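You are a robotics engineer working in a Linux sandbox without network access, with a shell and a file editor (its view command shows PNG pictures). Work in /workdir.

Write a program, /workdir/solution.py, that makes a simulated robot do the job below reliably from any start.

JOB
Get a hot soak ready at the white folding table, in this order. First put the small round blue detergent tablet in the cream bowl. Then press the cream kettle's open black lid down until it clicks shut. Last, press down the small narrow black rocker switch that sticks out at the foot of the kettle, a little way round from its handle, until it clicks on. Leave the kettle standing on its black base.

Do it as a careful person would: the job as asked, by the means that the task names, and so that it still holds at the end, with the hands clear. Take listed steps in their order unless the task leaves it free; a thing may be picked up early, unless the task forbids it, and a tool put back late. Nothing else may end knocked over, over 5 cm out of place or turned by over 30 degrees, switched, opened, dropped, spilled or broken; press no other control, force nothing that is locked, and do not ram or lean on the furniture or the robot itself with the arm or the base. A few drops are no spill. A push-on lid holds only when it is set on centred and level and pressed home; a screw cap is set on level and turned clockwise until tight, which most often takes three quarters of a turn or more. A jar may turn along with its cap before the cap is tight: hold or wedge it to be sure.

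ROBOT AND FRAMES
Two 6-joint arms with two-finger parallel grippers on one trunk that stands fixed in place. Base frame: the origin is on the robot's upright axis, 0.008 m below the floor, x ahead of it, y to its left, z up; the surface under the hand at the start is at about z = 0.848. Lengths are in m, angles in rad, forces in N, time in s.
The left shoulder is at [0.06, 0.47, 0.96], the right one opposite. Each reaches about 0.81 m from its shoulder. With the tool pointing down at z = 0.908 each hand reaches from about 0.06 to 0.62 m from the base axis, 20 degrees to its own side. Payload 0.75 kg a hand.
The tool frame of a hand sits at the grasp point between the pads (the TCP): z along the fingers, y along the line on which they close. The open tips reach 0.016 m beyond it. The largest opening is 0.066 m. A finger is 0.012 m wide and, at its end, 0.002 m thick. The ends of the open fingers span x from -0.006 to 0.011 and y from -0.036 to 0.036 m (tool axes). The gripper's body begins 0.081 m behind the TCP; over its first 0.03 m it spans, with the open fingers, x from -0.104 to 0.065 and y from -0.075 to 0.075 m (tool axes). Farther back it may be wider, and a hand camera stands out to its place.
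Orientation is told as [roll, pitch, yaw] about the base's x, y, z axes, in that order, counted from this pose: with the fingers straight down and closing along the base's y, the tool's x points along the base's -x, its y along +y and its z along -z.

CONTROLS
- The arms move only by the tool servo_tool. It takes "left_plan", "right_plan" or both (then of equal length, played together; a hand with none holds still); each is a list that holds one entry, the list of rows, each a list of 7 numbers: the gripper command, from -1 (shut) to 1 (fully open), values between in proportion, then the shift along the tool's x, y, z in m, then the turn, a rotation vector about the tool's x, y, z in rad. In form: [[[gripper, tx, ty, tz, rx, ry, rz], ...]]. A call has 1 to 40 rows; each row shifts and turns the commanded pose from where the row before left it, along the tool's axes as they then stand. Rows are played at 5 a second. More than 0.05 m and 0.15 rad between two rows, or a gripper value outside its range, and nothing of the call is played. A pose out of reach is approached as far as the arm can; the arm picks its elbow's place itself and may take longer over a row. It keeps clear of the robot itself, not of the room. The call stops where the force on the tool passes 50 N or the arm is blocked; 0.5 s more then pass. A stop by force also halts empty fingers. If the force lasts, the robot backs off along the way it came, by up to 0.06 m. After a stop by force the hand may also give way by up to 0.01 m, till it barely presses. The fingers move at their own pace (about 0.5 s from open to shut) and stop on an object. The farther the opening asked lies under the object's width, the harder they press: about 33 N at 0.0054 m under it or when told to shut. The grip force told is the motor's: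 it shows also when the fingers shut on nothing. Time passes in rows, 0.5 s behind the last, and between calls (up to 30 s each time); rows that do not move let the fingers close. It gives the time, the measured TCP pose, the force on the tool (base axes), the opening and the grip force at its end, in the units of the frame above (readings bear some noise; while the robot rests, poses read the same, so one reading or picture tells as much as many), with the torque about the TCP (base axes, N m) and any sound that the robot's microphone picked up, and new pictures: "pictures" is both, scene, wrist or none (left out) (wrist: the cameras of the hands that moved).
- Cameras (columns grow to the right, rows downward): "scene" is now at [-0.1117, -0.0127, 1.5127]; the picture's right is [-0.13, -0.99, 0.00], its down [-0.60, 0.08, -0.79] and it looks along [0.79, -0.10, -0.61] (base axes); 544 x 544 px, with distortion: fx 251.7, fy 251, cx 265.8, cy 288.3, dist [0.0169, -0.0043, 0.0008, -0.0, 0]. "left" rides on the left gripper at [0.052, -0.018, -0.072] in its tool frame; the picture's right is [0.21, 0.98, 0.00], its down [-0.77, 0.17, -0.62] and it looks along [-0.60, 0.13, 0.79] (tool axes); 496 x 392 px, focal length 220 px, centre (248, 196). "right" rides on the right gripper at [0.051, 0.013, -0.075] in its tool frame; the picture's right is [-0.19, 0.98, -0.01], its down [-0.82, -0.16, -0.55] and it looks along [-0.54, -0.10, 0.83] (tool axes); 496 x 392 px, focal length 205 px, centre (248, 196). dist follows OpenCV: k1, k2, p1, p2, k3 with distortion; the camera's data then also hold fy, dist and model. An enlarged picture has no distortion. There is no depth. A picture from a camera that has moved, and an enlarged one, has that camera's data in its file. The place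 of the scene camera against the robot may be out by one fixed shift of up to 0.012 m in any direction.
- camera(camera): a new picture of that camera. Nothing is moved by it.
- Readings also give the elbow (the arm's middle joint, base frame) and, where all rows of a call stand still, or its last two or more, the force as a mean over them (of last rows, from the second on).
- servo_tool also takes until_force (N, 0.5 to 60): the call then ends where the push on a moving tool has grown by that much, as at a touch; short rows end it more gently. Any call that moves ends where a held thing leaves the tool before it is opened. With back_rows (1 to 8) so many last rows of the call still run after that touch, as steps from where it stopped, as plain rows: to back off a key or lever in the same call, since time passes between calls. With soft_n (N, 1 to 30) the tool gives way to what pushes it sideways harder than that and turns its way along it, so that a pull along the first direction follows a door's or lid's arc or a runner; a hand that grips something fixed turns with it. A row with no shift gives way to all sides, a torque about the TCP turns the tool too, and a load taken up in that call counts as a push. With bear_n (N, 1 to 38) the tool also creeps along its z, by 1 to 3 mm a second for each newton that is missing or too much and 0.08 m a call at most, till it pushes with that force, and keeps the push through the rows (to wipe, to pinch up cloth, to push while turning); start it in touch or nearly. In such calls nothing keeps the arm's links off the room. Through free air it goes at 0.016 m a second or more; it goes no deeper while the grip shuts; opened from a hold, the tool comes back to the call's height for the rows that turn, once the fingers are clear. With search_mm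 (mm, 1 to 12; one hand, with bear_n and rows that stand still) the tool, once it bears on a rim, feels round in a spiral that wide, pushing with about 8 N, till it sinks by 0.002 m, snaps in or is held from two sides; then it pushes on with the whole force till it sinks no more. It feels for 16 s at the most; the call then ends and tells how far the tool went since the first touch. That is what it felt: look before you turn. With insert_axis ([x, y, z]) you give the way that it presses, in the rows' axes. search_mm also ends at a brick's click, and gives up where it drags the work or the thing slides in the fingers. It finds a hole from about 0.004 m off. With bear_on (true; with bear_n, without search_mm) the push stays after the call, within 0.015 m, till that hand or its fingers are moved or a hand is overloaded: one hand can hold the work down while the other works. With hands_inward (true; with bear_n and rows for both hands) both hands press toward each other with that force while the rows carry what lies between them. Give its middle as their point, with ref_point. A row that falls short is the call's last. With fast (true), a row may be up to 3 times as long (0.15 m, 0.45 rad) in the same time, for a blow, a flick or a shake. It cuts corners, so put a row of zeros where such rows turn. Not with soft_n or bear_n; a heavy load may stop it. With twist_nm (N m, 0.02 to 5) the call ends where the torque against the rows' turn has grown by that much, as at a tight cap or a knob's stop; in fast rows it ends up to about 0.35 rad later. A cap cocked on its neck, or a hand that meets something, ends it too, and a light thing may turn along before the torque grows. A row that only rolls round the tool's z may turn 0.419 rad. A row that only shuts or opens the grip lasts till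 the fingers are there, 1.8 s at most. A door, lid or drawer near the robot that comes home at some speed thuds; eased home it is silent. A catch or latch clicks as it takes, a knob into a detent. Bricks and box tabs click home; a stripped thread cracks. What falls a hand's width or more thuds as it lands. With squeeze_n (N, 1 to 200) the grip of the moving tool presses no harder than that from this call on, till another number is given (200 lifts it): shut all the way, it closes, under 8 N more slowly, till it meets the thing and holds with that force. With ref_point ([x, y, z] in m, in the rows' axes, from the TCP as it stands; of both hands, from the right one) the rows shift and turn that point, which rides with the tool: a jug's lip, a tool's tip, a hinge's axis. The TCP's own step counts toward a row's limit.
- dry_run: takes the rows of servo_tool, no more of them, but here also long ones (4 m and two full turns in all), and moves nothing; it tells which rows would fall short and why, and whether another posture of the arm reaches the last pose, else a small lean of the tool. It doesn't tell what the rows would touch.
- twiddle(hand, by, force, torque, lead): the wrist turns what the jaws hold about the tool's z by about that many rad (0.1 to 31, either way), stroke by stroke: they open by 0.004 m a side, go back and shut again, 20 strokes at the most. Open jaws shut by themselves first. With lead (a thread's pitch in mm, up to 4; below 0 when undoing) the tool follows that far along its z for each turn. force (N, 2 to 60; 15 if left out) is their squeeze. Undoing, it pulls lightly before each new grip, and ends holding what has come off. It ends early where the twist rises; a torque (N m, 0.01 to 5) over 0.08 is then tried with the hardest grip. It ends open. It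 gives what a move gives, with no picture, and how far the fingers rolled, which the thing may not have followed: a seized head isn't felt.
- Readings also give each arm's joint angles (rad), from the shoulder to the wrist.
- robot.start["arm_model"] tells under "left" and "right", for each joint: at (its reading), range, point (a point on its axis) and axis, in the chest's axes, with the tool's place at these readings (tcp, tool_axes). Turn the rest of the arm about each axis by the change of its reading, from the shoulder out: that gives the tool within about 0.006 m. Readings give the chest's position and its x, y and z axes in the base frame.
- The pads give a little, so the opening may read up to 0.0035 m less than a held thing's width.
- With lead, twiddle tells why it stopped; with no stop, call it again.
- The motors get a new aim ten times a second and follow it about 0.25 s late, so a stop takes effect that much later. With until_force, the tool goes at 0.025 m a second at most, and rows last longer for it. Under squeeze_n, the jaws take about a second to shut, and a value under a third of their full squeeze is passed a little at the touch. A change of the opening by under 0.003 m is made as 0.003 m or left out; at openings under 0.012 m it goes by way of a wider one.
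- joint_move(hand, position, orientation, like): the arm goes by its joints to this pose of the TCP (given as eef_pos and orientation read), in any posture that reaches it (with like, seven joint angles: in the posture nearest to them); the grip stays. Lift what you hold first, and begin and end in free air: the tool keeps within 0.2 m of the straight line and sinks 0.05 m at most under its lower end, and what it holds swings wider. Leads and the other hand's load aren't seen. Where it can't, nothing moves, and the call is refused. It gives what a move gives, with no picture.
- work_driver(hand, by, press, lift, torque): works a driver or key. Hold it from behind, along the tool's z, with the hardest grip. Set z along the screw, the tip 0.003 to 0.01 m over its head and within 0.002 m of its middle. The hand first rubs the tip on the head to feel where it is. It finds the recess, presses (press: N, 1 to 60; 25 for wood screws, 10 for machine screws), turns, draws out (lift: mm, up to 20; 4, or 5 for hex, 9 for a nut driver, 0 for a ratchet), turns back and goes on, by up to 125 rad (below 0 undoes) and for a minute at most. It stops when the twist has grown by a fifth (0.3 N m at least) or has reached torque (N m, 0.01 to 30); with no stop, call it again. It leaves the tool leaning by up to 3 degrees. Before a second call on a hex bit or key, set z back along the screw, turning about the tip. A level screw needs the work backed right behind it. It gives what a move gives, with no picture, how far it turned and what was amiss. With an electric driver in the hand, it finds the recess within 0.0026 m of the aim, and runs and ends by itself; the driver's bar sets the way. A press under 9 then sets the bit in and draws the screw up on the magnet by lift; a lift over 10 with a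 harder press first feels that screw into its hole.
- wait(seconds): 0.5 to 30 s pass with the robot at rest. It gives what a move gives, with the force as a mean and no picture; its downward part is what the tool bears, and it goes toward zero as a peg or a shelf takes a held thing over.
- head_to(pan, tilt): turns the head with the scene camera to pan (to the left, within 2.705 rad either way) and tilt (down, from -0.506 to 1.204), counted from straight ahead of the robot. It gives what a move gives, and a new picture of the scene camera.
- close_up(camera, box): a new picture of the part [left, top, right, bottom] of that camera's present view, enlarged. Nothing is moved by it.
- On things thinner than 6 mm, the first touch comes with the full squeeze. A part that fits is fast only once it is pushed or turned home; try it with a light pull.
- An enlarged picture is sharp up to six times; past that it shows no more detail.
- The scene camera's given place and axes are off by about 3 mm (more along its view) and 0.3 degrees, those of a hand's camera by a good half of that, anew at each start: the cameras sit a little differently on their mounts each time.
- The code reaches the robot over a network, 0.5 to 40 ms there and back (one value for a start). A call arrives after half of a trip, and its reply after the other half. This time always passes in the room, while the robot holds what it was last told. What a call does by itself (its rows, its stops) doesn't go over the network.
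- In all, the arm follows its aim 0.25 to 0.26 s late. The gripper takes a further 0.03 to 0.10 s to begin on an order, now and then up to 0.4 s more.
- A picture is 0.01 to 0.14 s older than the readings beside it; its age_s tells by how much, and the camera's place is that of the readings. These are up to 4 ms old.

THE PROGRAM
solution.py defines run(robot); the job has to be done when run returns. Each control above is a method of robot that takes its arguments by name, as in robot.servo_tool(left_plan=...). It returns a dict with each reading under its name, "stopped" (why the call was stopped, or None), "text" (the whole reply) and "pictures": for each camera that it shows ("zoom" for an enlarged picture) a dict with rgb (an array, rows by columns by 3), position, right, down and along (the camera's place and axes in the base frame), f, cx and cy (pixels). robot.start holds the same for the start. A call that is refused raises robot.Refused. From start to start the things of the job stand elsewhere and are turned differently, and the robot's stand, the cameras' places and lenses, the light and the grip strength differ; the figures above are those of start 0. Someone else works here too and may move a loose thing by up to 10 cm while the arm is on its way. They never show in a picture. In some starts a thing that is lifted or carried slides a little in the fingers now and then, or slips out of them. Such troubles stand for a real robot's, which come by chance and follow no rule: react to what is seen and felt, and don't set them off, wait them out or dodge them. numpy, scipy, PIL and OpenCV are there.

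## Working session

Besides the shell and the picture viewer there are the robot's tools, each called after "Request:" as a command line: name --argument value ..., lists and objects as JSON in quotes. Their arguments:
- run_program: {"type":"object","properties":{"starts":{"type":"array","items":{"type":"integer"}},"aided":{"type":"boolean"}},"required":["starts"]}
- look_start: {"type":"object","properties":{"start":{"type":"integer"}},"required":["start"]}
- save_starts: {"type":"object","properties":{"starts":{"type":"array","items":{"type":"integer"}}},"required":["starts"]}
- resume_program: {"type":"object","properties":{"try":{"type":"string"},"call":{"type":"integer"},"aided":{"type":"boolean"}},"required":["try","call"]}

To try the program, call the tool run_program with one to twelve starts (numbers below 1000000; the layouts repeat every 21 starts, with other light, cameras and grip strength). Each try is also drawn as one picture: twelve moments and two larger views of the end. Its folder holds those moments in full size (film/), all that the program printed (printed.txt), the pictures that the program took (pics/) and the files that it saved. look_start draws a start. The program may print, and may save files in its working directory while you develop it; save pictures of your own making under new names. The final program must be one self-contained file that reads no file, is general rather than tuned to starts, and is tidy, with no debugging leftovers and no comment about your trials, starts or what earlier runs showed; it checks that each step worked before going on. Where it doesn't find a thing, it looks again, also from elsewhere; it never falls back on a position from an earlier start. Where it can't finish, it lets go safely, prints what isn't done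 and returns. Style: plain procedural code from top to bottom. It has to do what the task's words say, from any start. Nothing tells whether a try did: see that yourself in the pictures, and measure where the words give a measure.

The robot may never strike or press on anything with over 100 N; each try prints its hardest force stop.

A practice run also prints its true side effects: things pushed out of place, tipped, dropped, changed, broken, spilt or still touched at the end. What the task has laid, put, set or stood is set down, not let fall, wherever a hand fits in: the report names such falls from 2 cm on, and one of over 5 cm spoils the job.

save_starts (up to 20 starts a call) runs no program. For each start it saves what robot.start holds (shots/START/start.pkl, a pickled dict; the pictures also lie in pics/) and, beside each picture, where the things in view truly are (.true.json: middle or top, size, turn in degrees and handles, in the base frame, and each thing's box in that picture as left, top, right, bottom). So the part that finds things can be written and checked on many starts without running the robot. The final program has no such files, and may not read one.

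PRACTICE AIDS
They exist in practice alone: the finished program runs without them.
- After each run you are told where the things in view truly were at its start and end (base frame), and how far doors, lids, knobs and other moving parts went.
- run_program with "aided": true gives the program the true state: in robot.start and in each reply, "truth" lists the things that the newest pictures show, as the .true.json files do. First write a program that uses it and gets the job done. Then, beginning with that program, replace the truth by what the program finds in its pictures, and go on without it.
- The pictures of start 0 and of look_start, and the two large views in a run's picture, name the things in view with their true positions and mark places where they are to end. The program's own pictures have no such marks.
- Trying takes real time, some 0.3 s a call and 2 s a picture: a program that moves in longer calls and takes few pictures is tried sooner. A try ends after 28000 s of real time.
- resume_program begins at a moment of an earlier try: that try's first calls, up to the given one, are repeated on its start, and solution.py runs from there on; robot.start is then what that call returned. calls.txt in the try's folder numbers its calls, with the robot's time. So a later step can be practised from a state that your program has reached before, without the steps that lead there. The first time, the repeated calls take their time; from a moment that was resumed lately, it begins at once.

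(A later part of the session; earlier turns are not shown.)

View /workdir/dev/ov0.png

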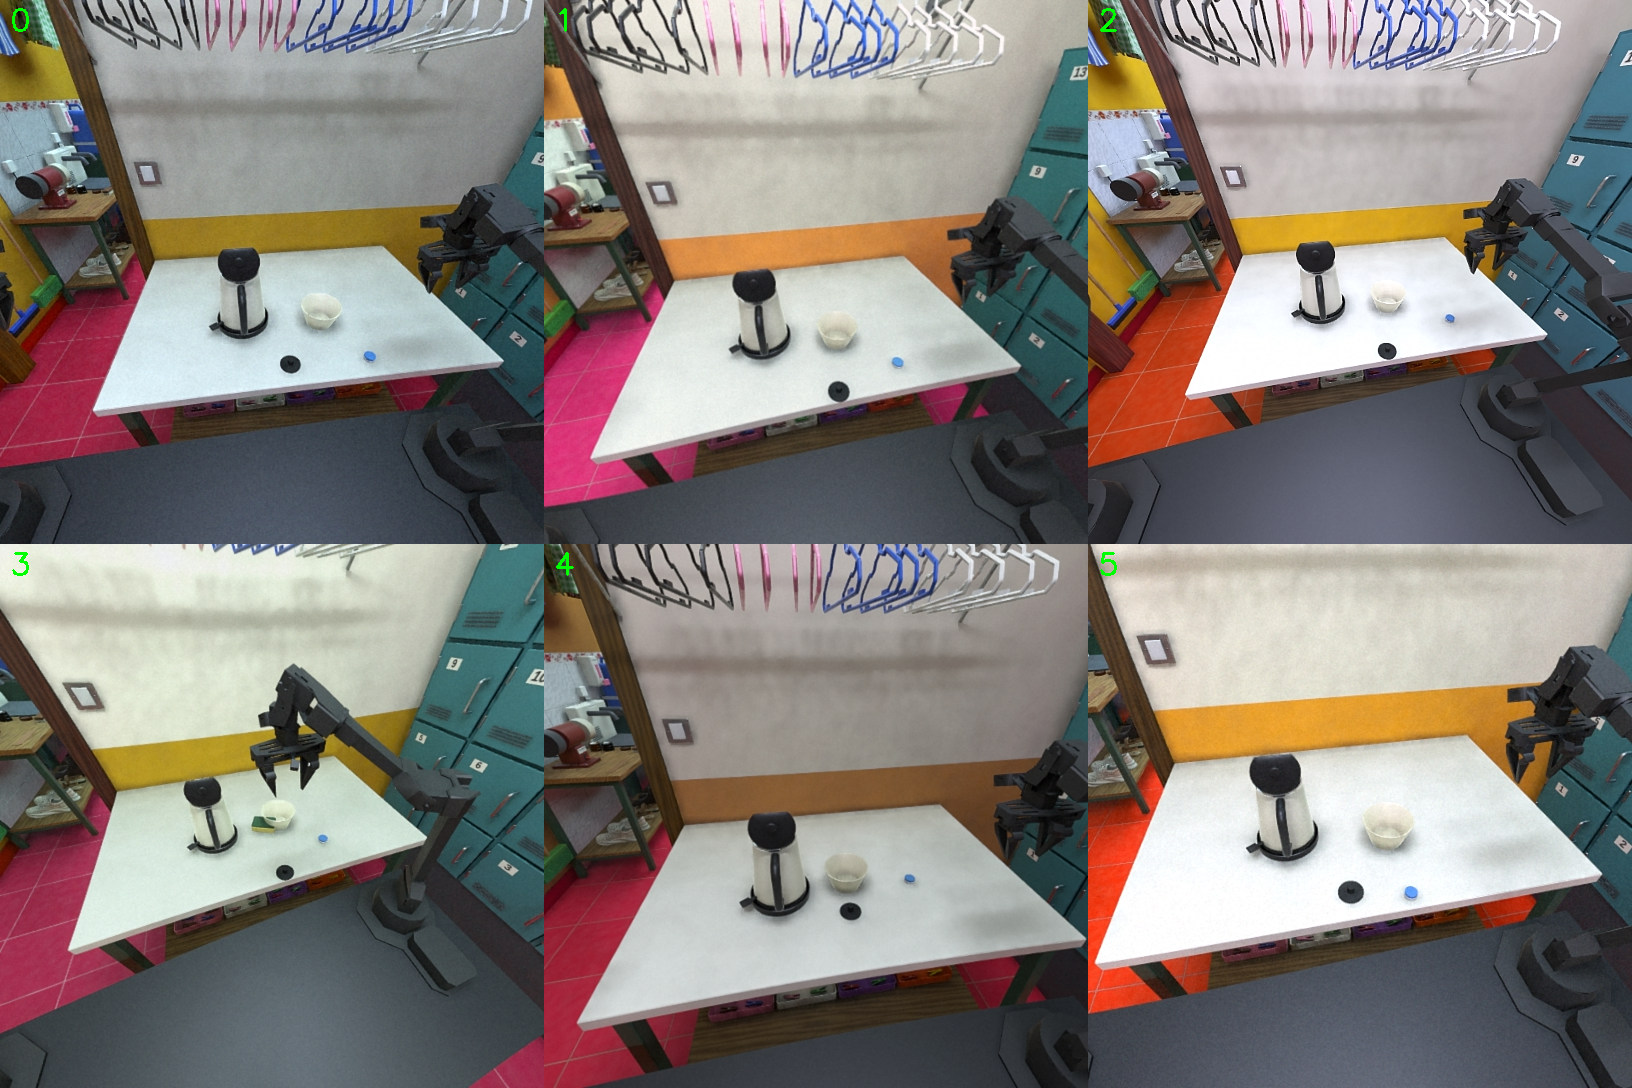

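View /workdir/dev/ov1.png

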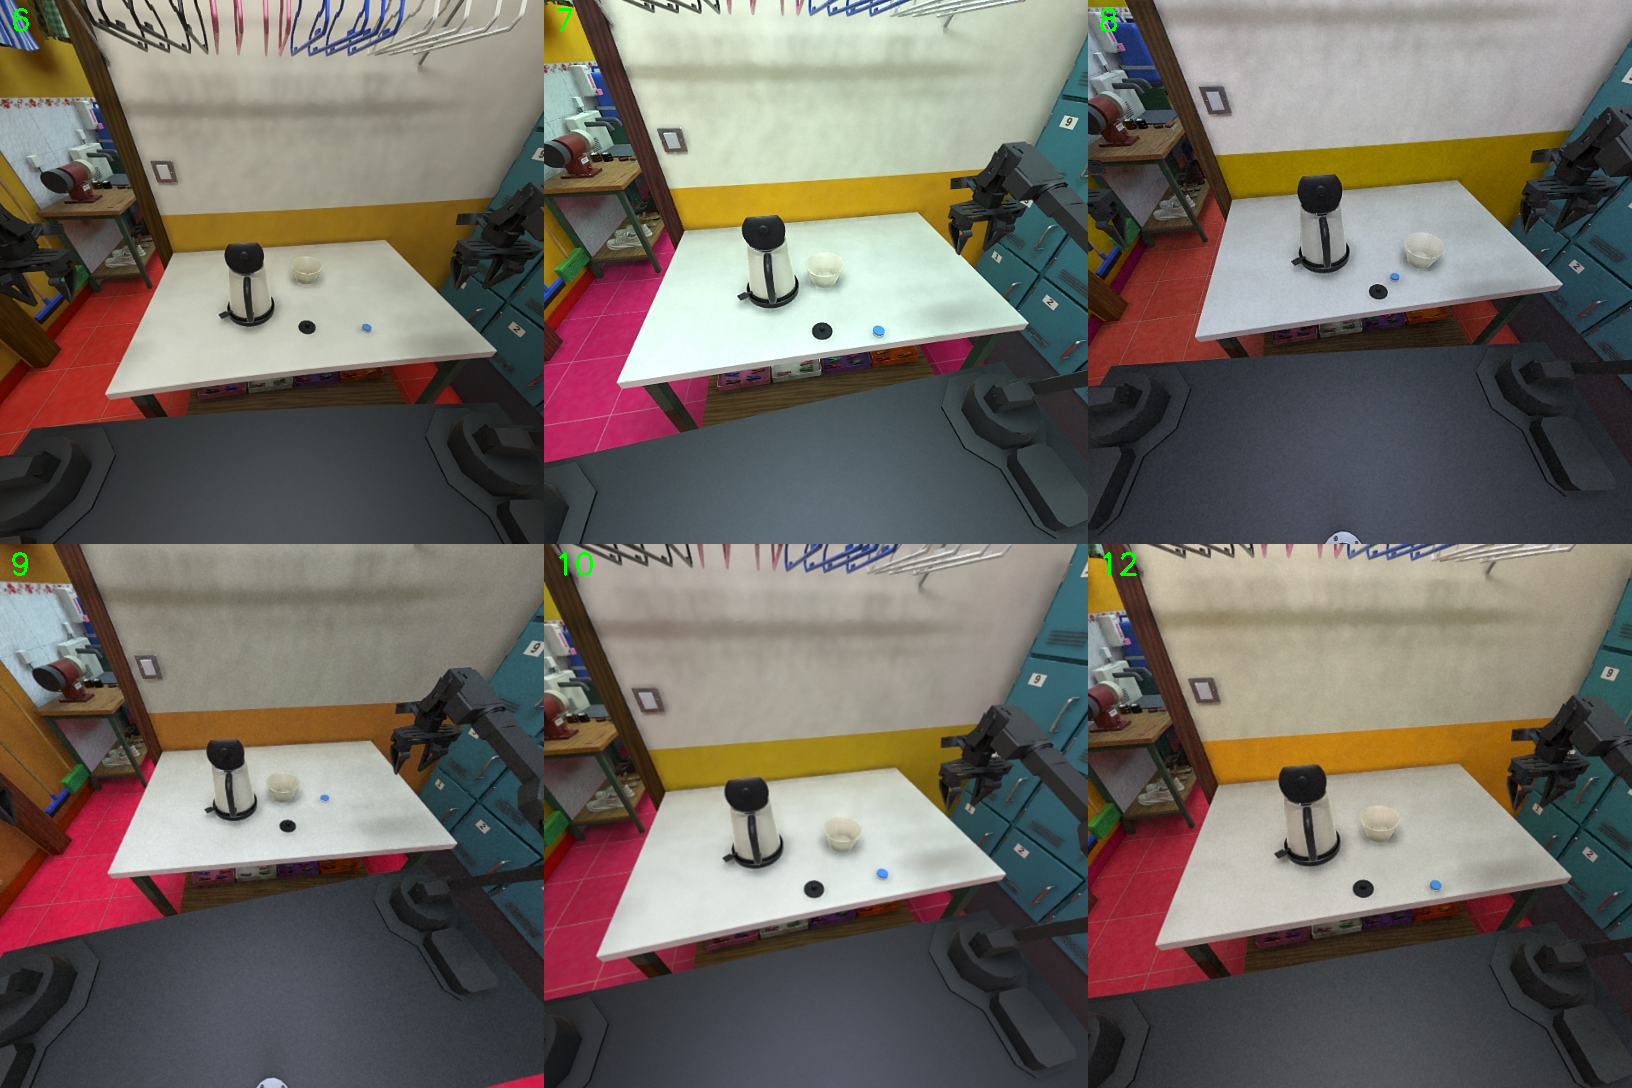

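View /workdir/dev/ov2.png

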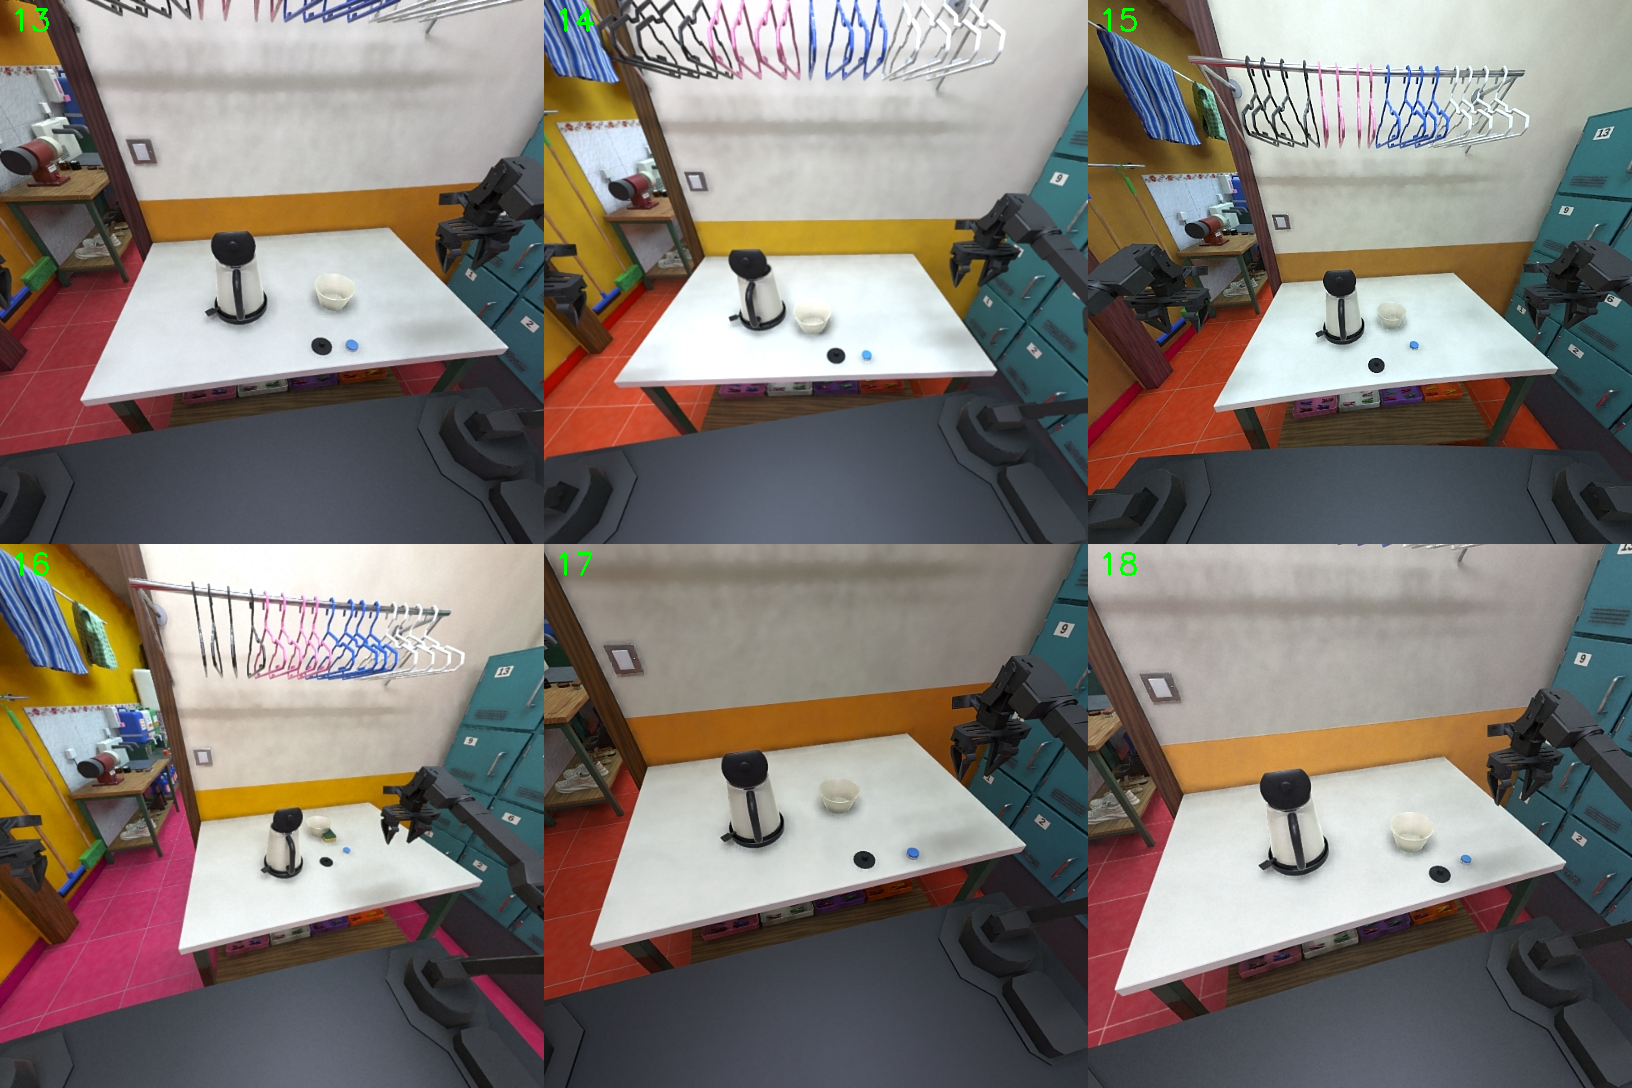

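Request:
look_start --start 3

```text
time: 0.0
left_eef_pos: [0.3004, 0.4697, 1.1582]
left_orientation: [0.002, 0.005, 0.002]
left_contact_force: [-0.1, -0.3, 0.4]
left_moment: [0.0, 0.08, -0.02]
left_width: 0.0659
left_finger_force: 0.0
left_joint angles: [0.003, -0.339, 0.0, 1.587, -0.002, 1.899, 0.003]
left_elbow: [0.0171, 0.4699, 1.263]
right_eef_pos: [0.2788, -0.2184, 1.2132]
right_orientation: [-0.007, 0.009, 0.004]
right_contact_force: [0.0, -1.1, -0.5]
right_moment: [0.02, -0.02, -0.03]
right_width: 0.0659
right_finger_force: 0.1
right_joint angles: [0.853, 0.072, 0.0, 0.946, 0.003, 2.138, 0.852]
right_elbow: [0.1129, -0.4089, 1.255]
chest position: [-0.0, 0.0001, 0.9599]
chest axes: [[1.0, 0.0, 0.0], [0.0, 1.0, 0.0], [0.0, 0.0, 1.0]]
head pan, tilt: [-0.384, 0.747]
pictures: runs/003_start3/pics/000_scene.png, runs/003_start3/pics/000_right.png, runs/003_start3/pics/000_left.png
```

Request:
look_start --start 16

```text
time: 0.0
left_eef_pos: [0.3001, 0.4704, 1.1577]
left_orientation: [-0.002, 0.007, -0.002]
left_contact_force: [0.1, 0.7, 0.5]
left_moment: [0.02, 0.06, 0.02]
left_width: 0.066
left_finger_force: 0.0
left_joint angles: [-0.003, -0.337, 0.0, 1.587, 0.002, 1.901, -0.005]
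left_elbow: [0.0169, 0.4702, 1.2631]
right_eef_pos: [0.3002, -0.4703, 1.1577]
right_orientation: [-0.002, 0.007, 0.004]
right_contact_force: [-0.3, -0.8, -0.6]
right_moment: [-0.02, 0.01, -0.01]
right_width: 0.066
right_finger_force: 0.1
right_joint angles: [0.0, -0.337, 0.0, 1.587, -0.002, 1.899, -0.003]
right_elbow: [0.0172, -0.4699, 1.2631]
chest position: [0.0, -0.0, 0.9599]
chest axes: [[1.0, 0.0, 0.0], [0.0, 1.0, 0.0], [0.0, 0.0, 1.0]]
head pan, tilt: [-0.187, 0.497]
pictures: runs/004_start16/pics/000_scene.png, runs/004_start16/pics/000_right.png, runs/004_start16/pics/000_left.png
```

View /workdir/dev/ov3.png

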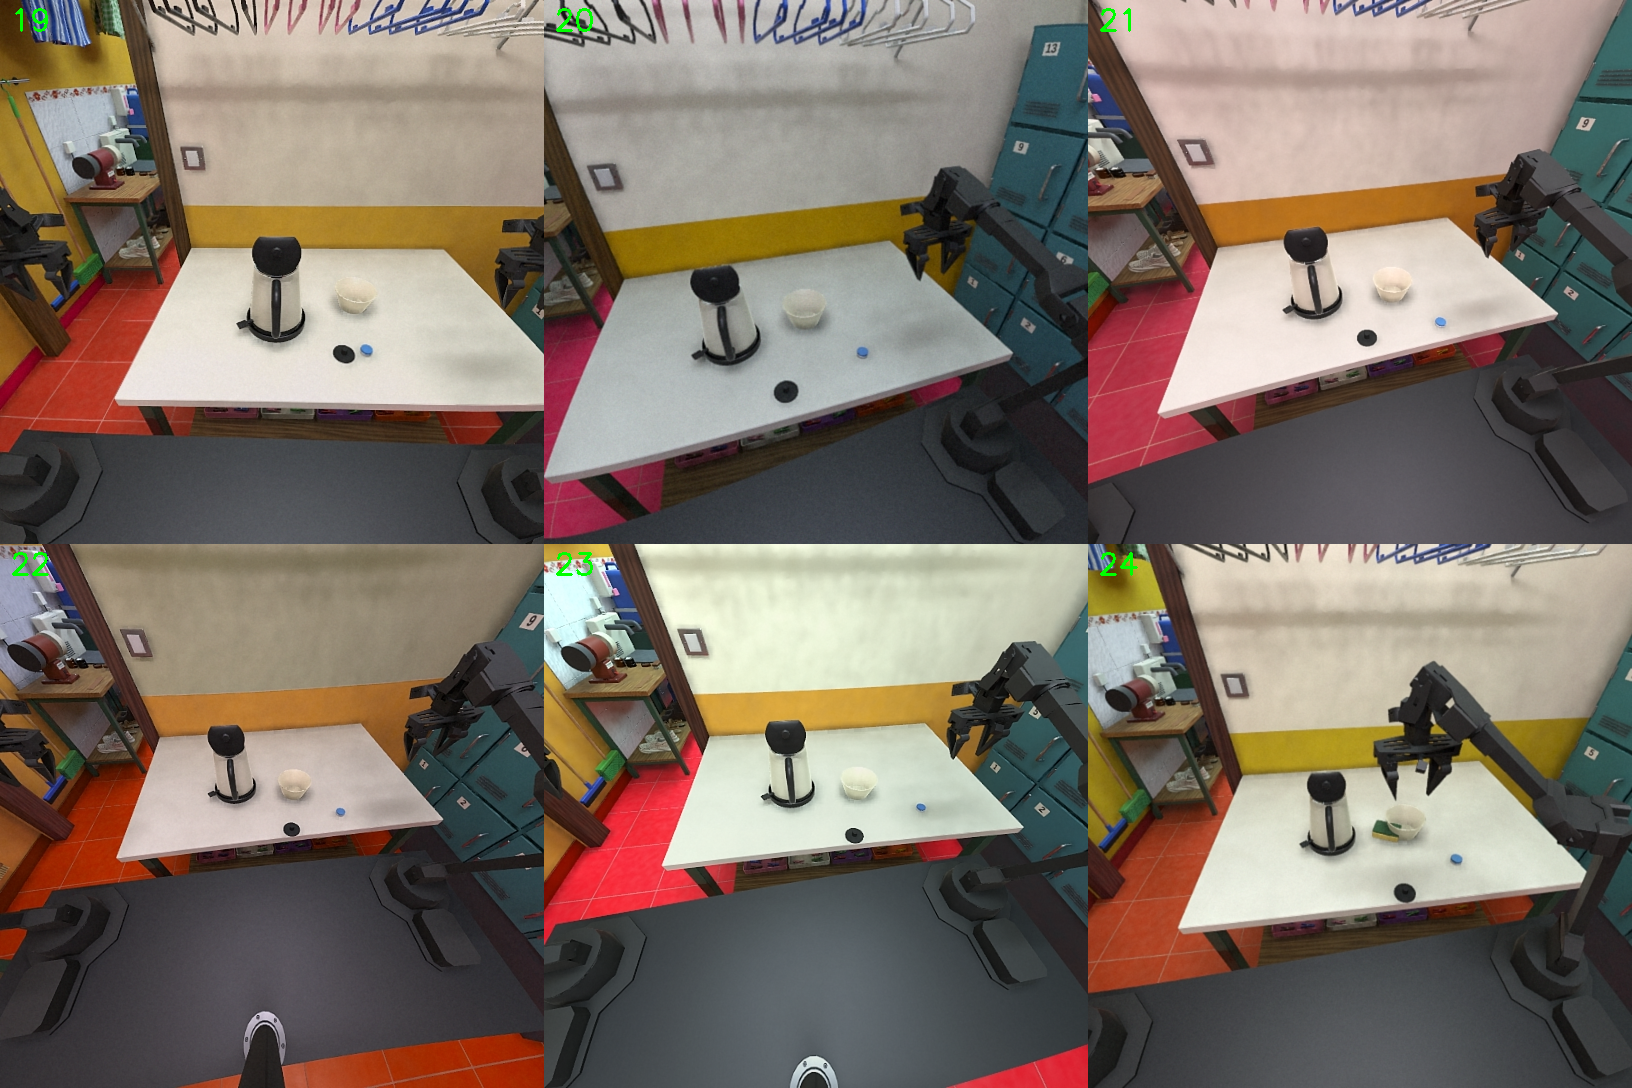

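View /workdir/dev/ov5.png

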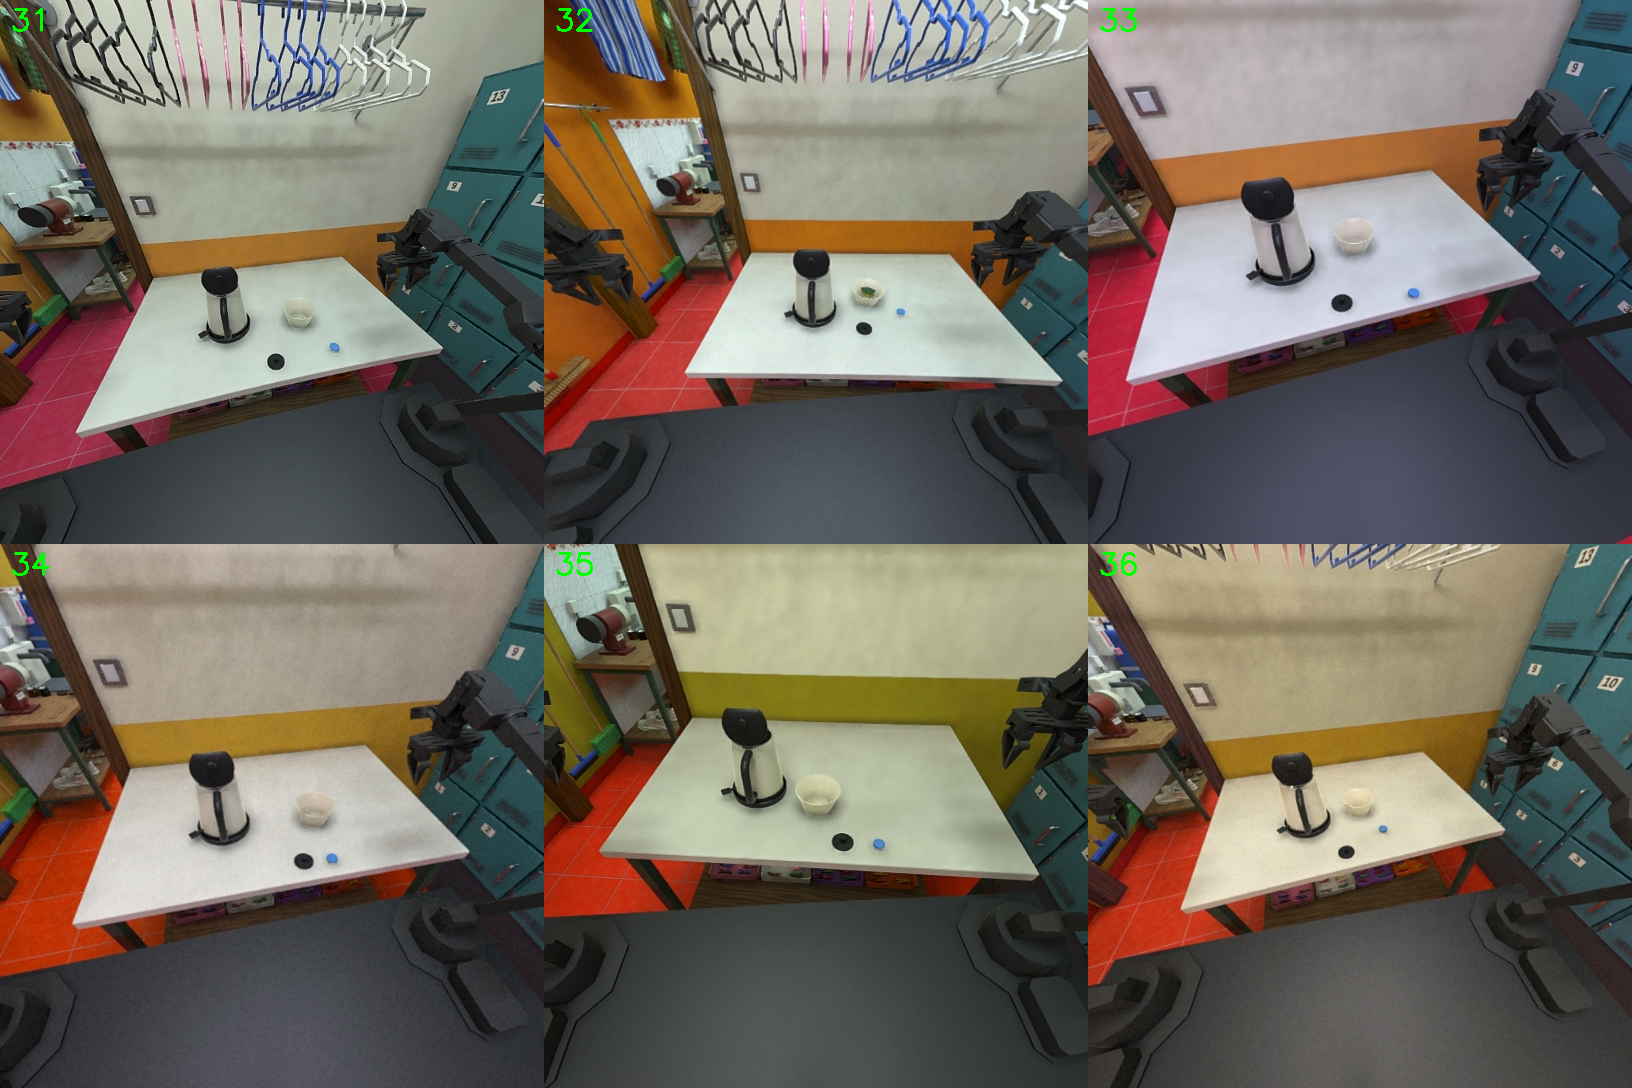

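```bash
cd /workdir; cat > dev/truth.py <<'E'
import json,os,collections
def layout_truth():
    L=collections.defaultdict(dict)
    for d in os.listdir('/workdir/shots'):
        i=int(d)
        for c in ('scene','left','right'):
            p=f'/workdir/shots/{i}/pics/000_{c}.true.json'
            if not os.path.exists(p): continue
            for a in json.load(open(p))['things']:
                k=a['name']+('_top' if 'top' in a else '')
                L[i%21][k]=a
    return L
if __name__=='__main__':
    L=layout_truth()
    for i in sorted(L):
        print(i)
        for k,a in L[i].items():
            if k in('kettle lid','kettle switch','detergent tablet'): continue
            print('   ',{k:v for k,v in a.items() if k not in('box','moves')})
E
python3 dev/truth.py
```

```text
0
    {'name': 'starch bowl', 'centre': [0.518, -0.288, 0.886], 'size': [0.14, 0.14, 0.076], 'yaw': -86.0, 'tilt': 0, 'foot_top_z': [0.848, 0.924]}
1
    {'name': 'flat basin stopper', 'centre': [0.306, -0.153, 0.857], 'size': [0.064, 0.064, 0.026], 'yaw': 92.0, 'tilt': 0, 'foot_top_z': [0.844, 0.87]}
    {'name': 'starch bowl', 'centre': [0.501, -0.195, 0.88], 'size': [0.138, 0.138, 0.073], 'yaw': 127.0, 'tilt': 0, 'foot_top_z': [0.844, 0.917]}
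2
    {'name': 'starch bowl', 'centre': [0.511, -0.293, 0.882], 'size': [0.14, 0.14, 0.076], 'yaw': 176.0, 'tilt': 0, 'foot_top_z': [0.844, 0.92]}
    {'name': 'flat basin stopper', 'centre': [0.302, -0.223, 0.857], 'size': [0.064, 0.064, 0.026], 'yaw': 88.0, 'tilt': 0, 'foot_top_z': [0.844, 0.87]}
3
    {'name': 'starch bowl', 'top': [0.553, -0.291, 0.839], 'size': [0.066, 0.066], 'yaw': -118.0}
    {'name': 'flat basin stopper', 'centre': [0.307, -0.221, 0.848], 'size': [0.064, 0.064, 0.026], 'yaw': 87.0, 'tilt': 0, 'foot_top_z': [0.835, 0.861]}
    {'name': 'kettle', 'centre': [0.536, -0.032, 0.941], 'size': [0.203, 0.145, 0.182], 'yaw': 177.0, 'tilt': 0, 'foot_top_z': [0.85, 1.031], 'handles': [[0.45, -0.028, 0.955]]}
    {'name': 'starch bowl', 'centre': [0.554, -0.291, 0.872], 'size': [0.14, 0.14, 0.074], 'yaw': -118.0, 'tilt': 1, 'foot_top_z': [0.834, 0.91]}
    {'name': 'sponge', 'centre': [0.551, -0.229, 0.853], 'corners': [[0.505, -0.255, 0.854], [0.557, -0.282, 0.864], [0.598, -0.204, 0.866], [0.545, -0.174, 0.842]], 'top_z': 0.87}
4
5
    {'name': 'starch bowl', 'centre': [0.488, -0.265, 0.869], 'size': [0.14, 0.14, 0.076], 'yaw': -72.0, 'tilt': 0, 'foot_top_z': [0.831, 0.907]}
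6
7
8
    {'name': 'starch bowl', 'centre': [0.518, -0.329, 0.884], 'size': [0.14, 0.14, 0.076], 'yaw': 11.0, 'tilt': 0, 'foot_top_z': [0.846, 0.922]}
9
    {'name': 'flat basin stopper', 'centre': [0.432, -0.196, 0.851], 'size': [0.064, 0.064, 0.026], 'yaw': 84.0, 'tilt': 0, 'foot_top_z': [0.838, 0.864]}
10
    {'name': 'starch bowl', 'centre': [0.509, -0.257, 0.886], 'size': [0.138, 0.138, 0.076], 'yaw': 13.0, 'tilt': 0, 'foot_top_z': [0.848, 0.923]}
11
    {'name': 'flat basin stopper', 'centre': [0.425, -0.198, 0.843], 'size': [0.064, 0.064, 0.026], 'yaw': 85.0, 'tilt': 0, 'foot_top_z': [0.83, 0.856]}
12
13
    {'name': 'starch bowl', 'centre': [0.535, -0.298, 0.871], 'size': [0.14, 0.14, 0.076], 'yaw': 108.0, 'tilt': 0, 'foot_top_z': [0.833, 0.909]}
    {'name': 'flat basin stopper', 'centre': [0.349, -0.209, 0.846], 'size': [0.064, 0.064, 0.026], 'yaw': 90.0, 'tilt': 0, 'foot_top_z': [0.833, 0.859]}
14
    {'name': 'starch bowl', 'top': [0.499, -0.082, 0.847], 'size': [0.066, 0.066], 'yaw': 58.0}
15
16
    {'name': 'flat basin stopper', 'centre': [0.555, -0.387, 0.856], 'size': [0.064, 0.064, 0.026], 'yaw': 92.0, 'tilt': 0, 'foot_top_z': [0.843, 0.869]}
    {'name': 'kettle', 'centre': [0.55, -0.187, 0.958], 'size': [0.221, 0.157, 0.198], 'yaw': -178.0, 'tilt': 0, 'foot_top_z': [0.859, 1.056], 'handles': [[0.456, -0.191, 0.973]]}
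17
    {'name': 'flat basin stopper', 'centre': [0.355, -0.28, 0.854], 'size': [0.064, 0.064, 0.026], 'yaw': 91.0, 'tilt': 0, 'foot_top_z': [0.841, 0.867]}
18
    {'name': 'flat basin stopper', 'centre': [0.365, -0.384, 0.861], 'size': [0.064, 0.064, 0.026], 'yaw': 92.0, 'tilt': 0, 'foot_top_z': [0.848, 0.874]}
    {'name': 'starch bowl', 'centre': [0.516, -0.35, 0.886], 'size': [0.14, 0.14, 0.076], 'yaw': -7.0, 'tilt': 0, 'foot_top_z': [0.848, 0.924]}
    {'name': 'starch bowl', 'top': [0.516, -0.35, 0.852], 'size': [0.066, 0.066], 'yaw': -7.0}
19
    {'name': 'flat basin stopper', 'centre': [0.404, -0.192, 0.863], 'size': [0.064, 0.064, 0.026], 'yaw': 91.0, 'tilt': 0, 'foot_top_z': [0.85, 0.876]}
20
    {'name': 'starch bowl', 'centre': [0.568, -0.256, 0.887], 'size': [0.14, 0.14, 0.076], 'yaw': 139.0, 'tilt': 0, 'foot_top_z': [0.849, 0.925]}
```

```bash
cd /workdir; cat > dev/sp.py <<'E'
import pickle, numpy as np, cv2
def crop(i,cam,cx,cy,r,z):
    s=pickle.load(open(f'shots/{i}/start.pkl','rb'))
    im=s['pictures'][cam]['rgb'][:,:,::-1]
    return cv2.resize(im[cy-r:cy+r,cx-r:cx+r],None,fx=z,fy=z,interpolation=cv2.INTER_CUBIC)
a=[crop(3,'scene',272,272,45,5),crop(24,'scene',312,280,45,5),crop(16,'scene',320,285,45,5),crop(32,'scene',325,293,45,5),crop(37,'scene',320,290,45,5),crop(5,'scene',195,265,75,3)]
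cv2.imwrite('dev/sp.png',np.vstack([np.hstack(a[:3]),np.hstack(a[3:])]))
E
python3 dev/sp.py
```

```text
(no output)
```

View /workdir/dev/sp.png

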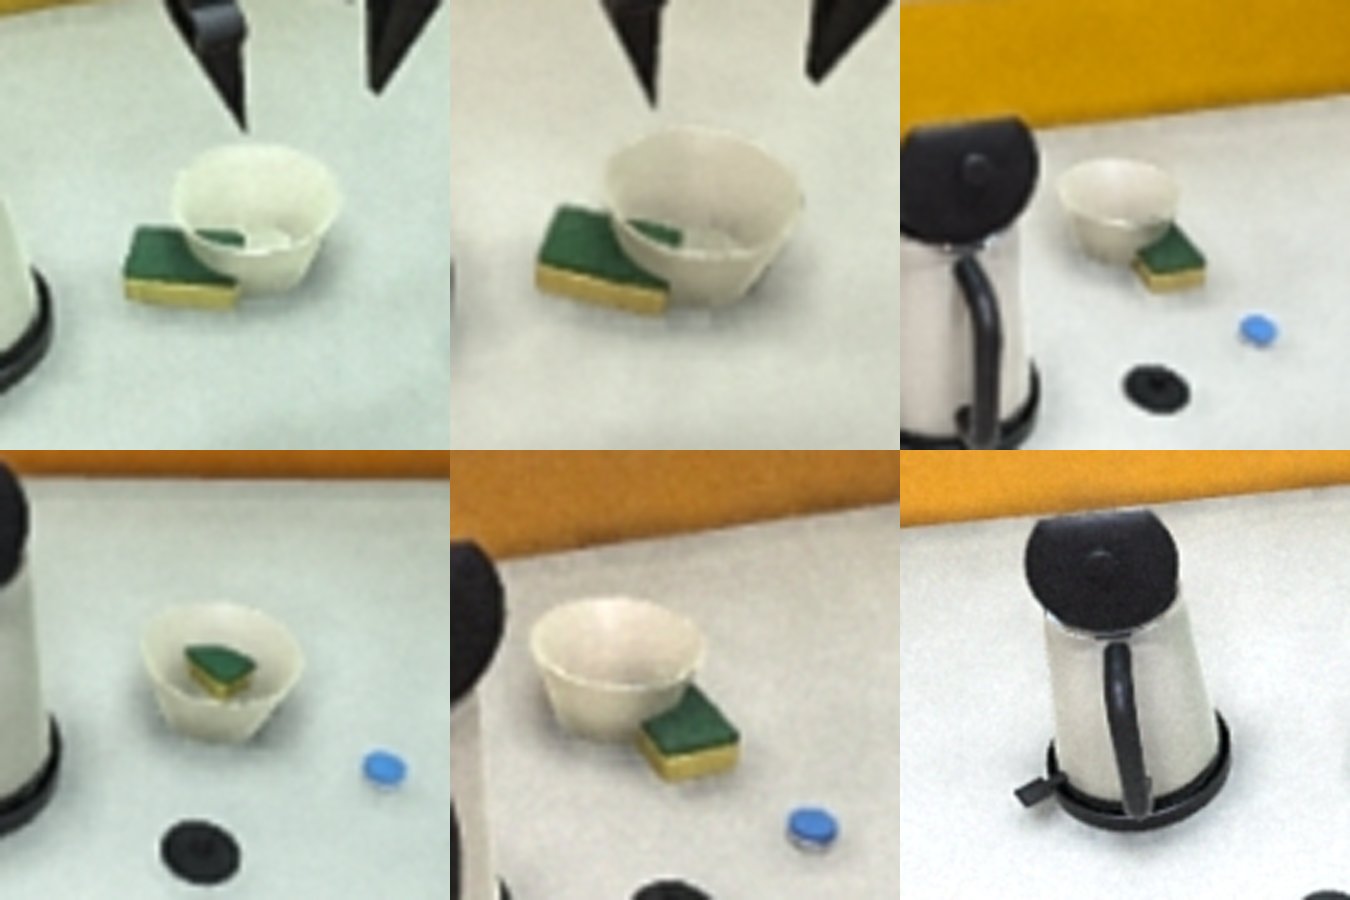

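View /workdir/runs/003_start3/pics/000_right.png

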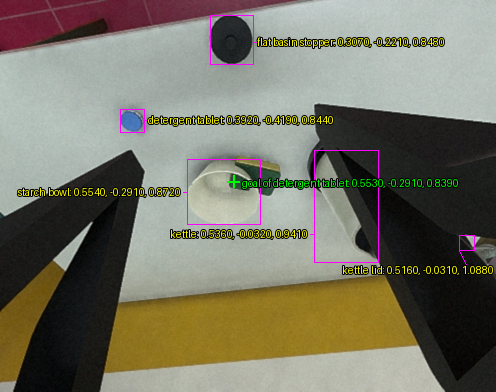

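View /workdir/runs/004_start16/pics/000_scene.png

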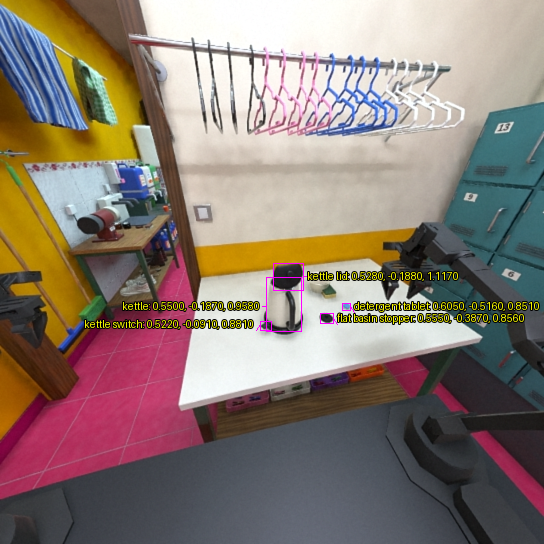

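```bash
cd /workdir; cat > solution.py <<'E'
import numpy as np, pickle, os, sys
from scipy.spatial.transform import Rotation as Rot
R0=np.diag([-1.,1,-1])
def pose(r,h):
    return np.array(r[h+'_eef_pos']), Rot.from_euler('xyz',r[h+'_orientation']).as_matrix()@R0
def rows_between(p0,Ra,p1,Rb,g,step=0.03,turn=0.12):
    rv=Rot.from_matrix(Ra.T@Rb).as_rotvec()
    n=int(max(1,np.ceil(np.linalg.norm(p1-p0)/step),np.ceil(np.linalg.norm(rv)/turn)))
    out=[];R=Ra
    for i in range(n):
        out.append([g,*map(float,R.T@(p1-p0)/n),*map(float,rv/n)])
        R=R@Rot.from_rotvec(rv/n).as_matrix()
    return out
def proj(c,P):
    d=np.array(P)-c['position']; z=d@c['along']
    return np.array([c['cx']+c['f']*(d@c['right'])/z, c['cy']+c.get('fy',c['f'])*(d@c['down'])/z]), z
def zoom(robot,c,P,half):
    u,z=proj(c,P); r=half*c['f']/z
    o=robot.close_up(camera='scene',box=[int(u[0]-r),int(u[1]-r),int(u[0]+r),int(u[1]+r)])
    print({k:(v if k!='rgb' else v.shape) for k,v in o['pictures']['zoom'].items()}, 2*r)
    return o
def run(robot):
    s=robot.start
    print(os.getcwd(), os.listdir('.'))
    print(s['truth'])
    c=s['pictures']['scene']
    o=zoom(robot,c,[0.51,-0.016,1.02],0.2); print(o.keys(), o['text'])
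    zoom(robot,c,[0.5,0.08,0.887],0.08)
    zoom(robot,c,[0.5,-0.016,1.12],0.1)
    zoom(robot,c,[0.518,-0.288,0.886],0.12)
    zoom(robot,c,[0.338,-0.395,0.857],0.08)
    p,R=pose(s,'right')
    def go(p1,R1,g,**k):
        nonlocal p,R
        r=robot.servo_tool(right_plan=[rows_between(p,R,np.array(p1),R1,g)],**k)
        p,R=np.array(p1),R1
        pm,Rm=pose(r,'right')
        print('cmd',p,'err',np.round((pm-p)*1000,1),np.round(np.degrees(Rot.from_matrix(Rm@R.T).as_rotvec()),2),r['right_contact_force'],r['stopped'],r['time'])
        return r
    E=lambda a,b,c_: Rot.from_euler('xyz',[a,b,c_]).as_matrix()@R0
    r=go([0.25,-0.2,1.1],E(0,0,0),1,pictures='both'); print(r['text']); print(r.keys())
    for i in range(3): r=go(p,R,1)
    zoom(robot,c,p+[0,0,0.08],0.15)
    r=go(p,E(0,0,1.07),-1)
    zoom(robot,c,p+[0,0,0.08],0.15)
    r=go([0.25,-0.05,1.25],E(0,-1.2,1.3),-1,pictures='wrist')
    zoom(robot,c,p-R[:,2]*0.08,0.15)
    r=go(p,R@Rot.from_rotvec([0,0,-0.7]).as_matrix(),0.)
    zoom(robot,c,p-R[:,2]*0.08,0.15)
    r=go(p,R@Rot.from_rotvec([0,0,1.4]).as_matrix(),0.)
    zoom(robot,c,p-R[:,2]*0.08,0.15)
    r=go([0.3,-0.35,1.1],E(0,0,0),1)
    for z in (1.0,0.95,0.92,0.90):
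        r=go([0.338,-0.395,z],E(0,0,0),1,pictures='wrist'); print(r['truth'])
    zoom(robot,c,[0.338,-0.395,0.88],0.1)
    print(robot.dry_run(right_plan=[[[1,-0.5,0,0,0,0,0]]]))
    r=go([0.3,-0.4,1.1],E(0,0,0),1)
    pl,Rl=pose(s,'left')
    r=robot.servo_tool(left_plan=[rows_between(pl,Rl,np.array([0.45,0.15,0.97]),E(0,-0.5,-0.8),-1)],pictures='both'); print(r['text'])
E
```

```text
(no output)
```

Request:
run_program --starts '[0]' --aided true

```text
start 0: the program ran to its end; ended at 27 s after 27 calls; force stops 0; side effects: none; picture: runs/005_start0/film.png
truly, at the start (base frame, m): detergent tablet middle [0.338, -0.395, 0.857], turned 35.0 degrees; kettle lid middle [0.504, -0.017, 1.124], turned to 81.8 degrees (shut 0.0, open 82.0); kettle switch middle [0.501, 0.082, 0.887], turned to 0.0 degrees (shut 0.0, open 14.0); starch bowl middle [0.518, -0.288, 0.886], turned -86.0 degrees
truly, at the end (base frame, m): detergent tablet middle [0.338, -0.395, 0.857], turned 35.0 degrees; starch bowl top [0.518, -0.288, 0.852], turned -86.0 degrees; kettle lid middle [0.504, -0.017, 1.124], turned to 81.8 degrees (shut 0.0, open 82.0); kettle switch middle [0.501, 0.082, 0.887], turned to 0.0 degrees (shut 0.0, open 14.0); kettle middle [0.526, -0.016, 0.964], turned -180.0 degrees; kettle base middle [0.557, -0.016, 0.86], turned -180.0 degrees; starch bowl middle [0.518, -0.288, 0.886], turned -86.0 degrees; flat basin stopper middle [0.348, -0.147, 0.861], turned 90.0 degrees
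truly, parts that move: kettle lid turns from 0 (shut) to 82 (open) degrees: 81.8 at the start, 81.8 to 81.8 on the way, 81.8 at the end; kettle switch turns from 0 (shut) to 14 (open) degrees: 0 at the start, 0 to 0 on the way, 0 at the end
 'age_s': 0.046, 'rgb': (544, 544, 3)} 64.6268279545514
{'stopped': None, 'text': 'right hand would fall short: row 1 (row 1: the arm is stretched; short by 0.194 m and 0.0 rad; no clear posture reaches the last pose from here)', 'right hand would fall short': 'row 1 (row 1: the arm is stretched; short by 0.194 m and 0.0 rad; no clear posture reaches the last pose from here)', 'truth': [{'name': 'detergent tablet', 'centre': [0.338, -0.395, 0.857], 'size': [0.035, 0.033, 0.017], 'yaw': 35.0, 'tilt': 0, 'foot_top_z': [0.848, 0.865]}, {'name': 'kettle lid', 'centre': [0.504, -0.017, 1.124], 'handles': [[0.482, -0.016, 1.144]], 'moves': 'turns', 'axis': [0.0, -1.0, 0.0], 'pivot': [0.495, -0.016, 1.066], 'now': 81.8, 'shut_open': [0.0, 82.0]}, {'name': 'kettle switch', 'centre': [0.501, 0.082, 0.887], 'handles': [[0.498, 0.086, 0.891]], 'moves': 'turns', 'axis': [-0.87, -0.5, 0.0], 'pivot': [0.521, 0.047, 0.887], 'now': 0.0, 'shut_open': [0.0, 14.0]}, {'name': 'starch bowl', 'centre': [0.518, -0.288, 0.886], 'size': [0.14, 0.14, 0.076], 'yaw': -86.0, 'tilt': 0, 'foot_top_z': [0.848, 0.924]}, {'name': 'flat basin stopper', 'centre': [0.348, -0.147, 0.861], 'size': [0.064, 0.064, 0.026], 'yaw': 90.0, 'tilt': 0, 'foot_top_z': [0.848, 0.874]}, {'name': 'kettle', 'centre': [0.526, -0.016, 0.964], 'size': [0.222, 0.158, 0.198], 'yaw': -180.0, 'tilt': 0, 'foot_top_z': [0.864, 1.063], 'handles': [[0.431, -0.016, 0.979]]}, {'name': 'kettle base', 'centre': [0.557, -0.016, 0.86], 'size': [0.182, 0.182, 0.023], 'yaw': -180.0, 'tilt': 0, 'foot_top_z':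 [0.848, 0.872]}], 'pictures': {}}
cmd [ 0.3 -0.4  1.1] err [ 1.1  0.1 -8. ] [-0.51  0.97 -0.11] [2.1, -0.1, -6.7] None 23.5
time: 26.8
left_eef_pos: [0.4485, 0.1554, 0.9684]
left_orientation: [0.009, -0.483, -0.798]
left_contact_force: [-10.8, 8.0, -1.6]
left_moment: [0.32, 0.23, -0.06]
left_width: 0.0
left_finger_force: 26.0
left_joint angles: [0.658, 0.218, 0.0, 1.674, 0.08, 0.771, -0.182]
left_elbow: [0.157, 0.395, 1.2401]
right_eef_pos: [0.3008, -0.3999, 1.0929]
right_orientation: [-0.009, 0.019, -0.002]
right_contact_force: [2.0, -1.4, -7.6]
right_moment: [0.16, -0.44, 0.03]
right_width: 0.066
right_finger_force: 0.1
right_joint angles: [0.286, -0.339, 0.0, 1.81, -0.003, 1.693, 0.286]
right_elbow: [0.0179, -0.4822, 1.2629]
left joints allow a turn about the tool's z of: [2.793, -3.142]
chest position: [-0.0001, 0.0001, 0.96]
chest axes: [[1.0, 0.0, 0.0], [0.0, 1.0, 0.0], [0.0, 0.0, 1.0]]
head pan, tilt: [-0.133, 0.654]
```

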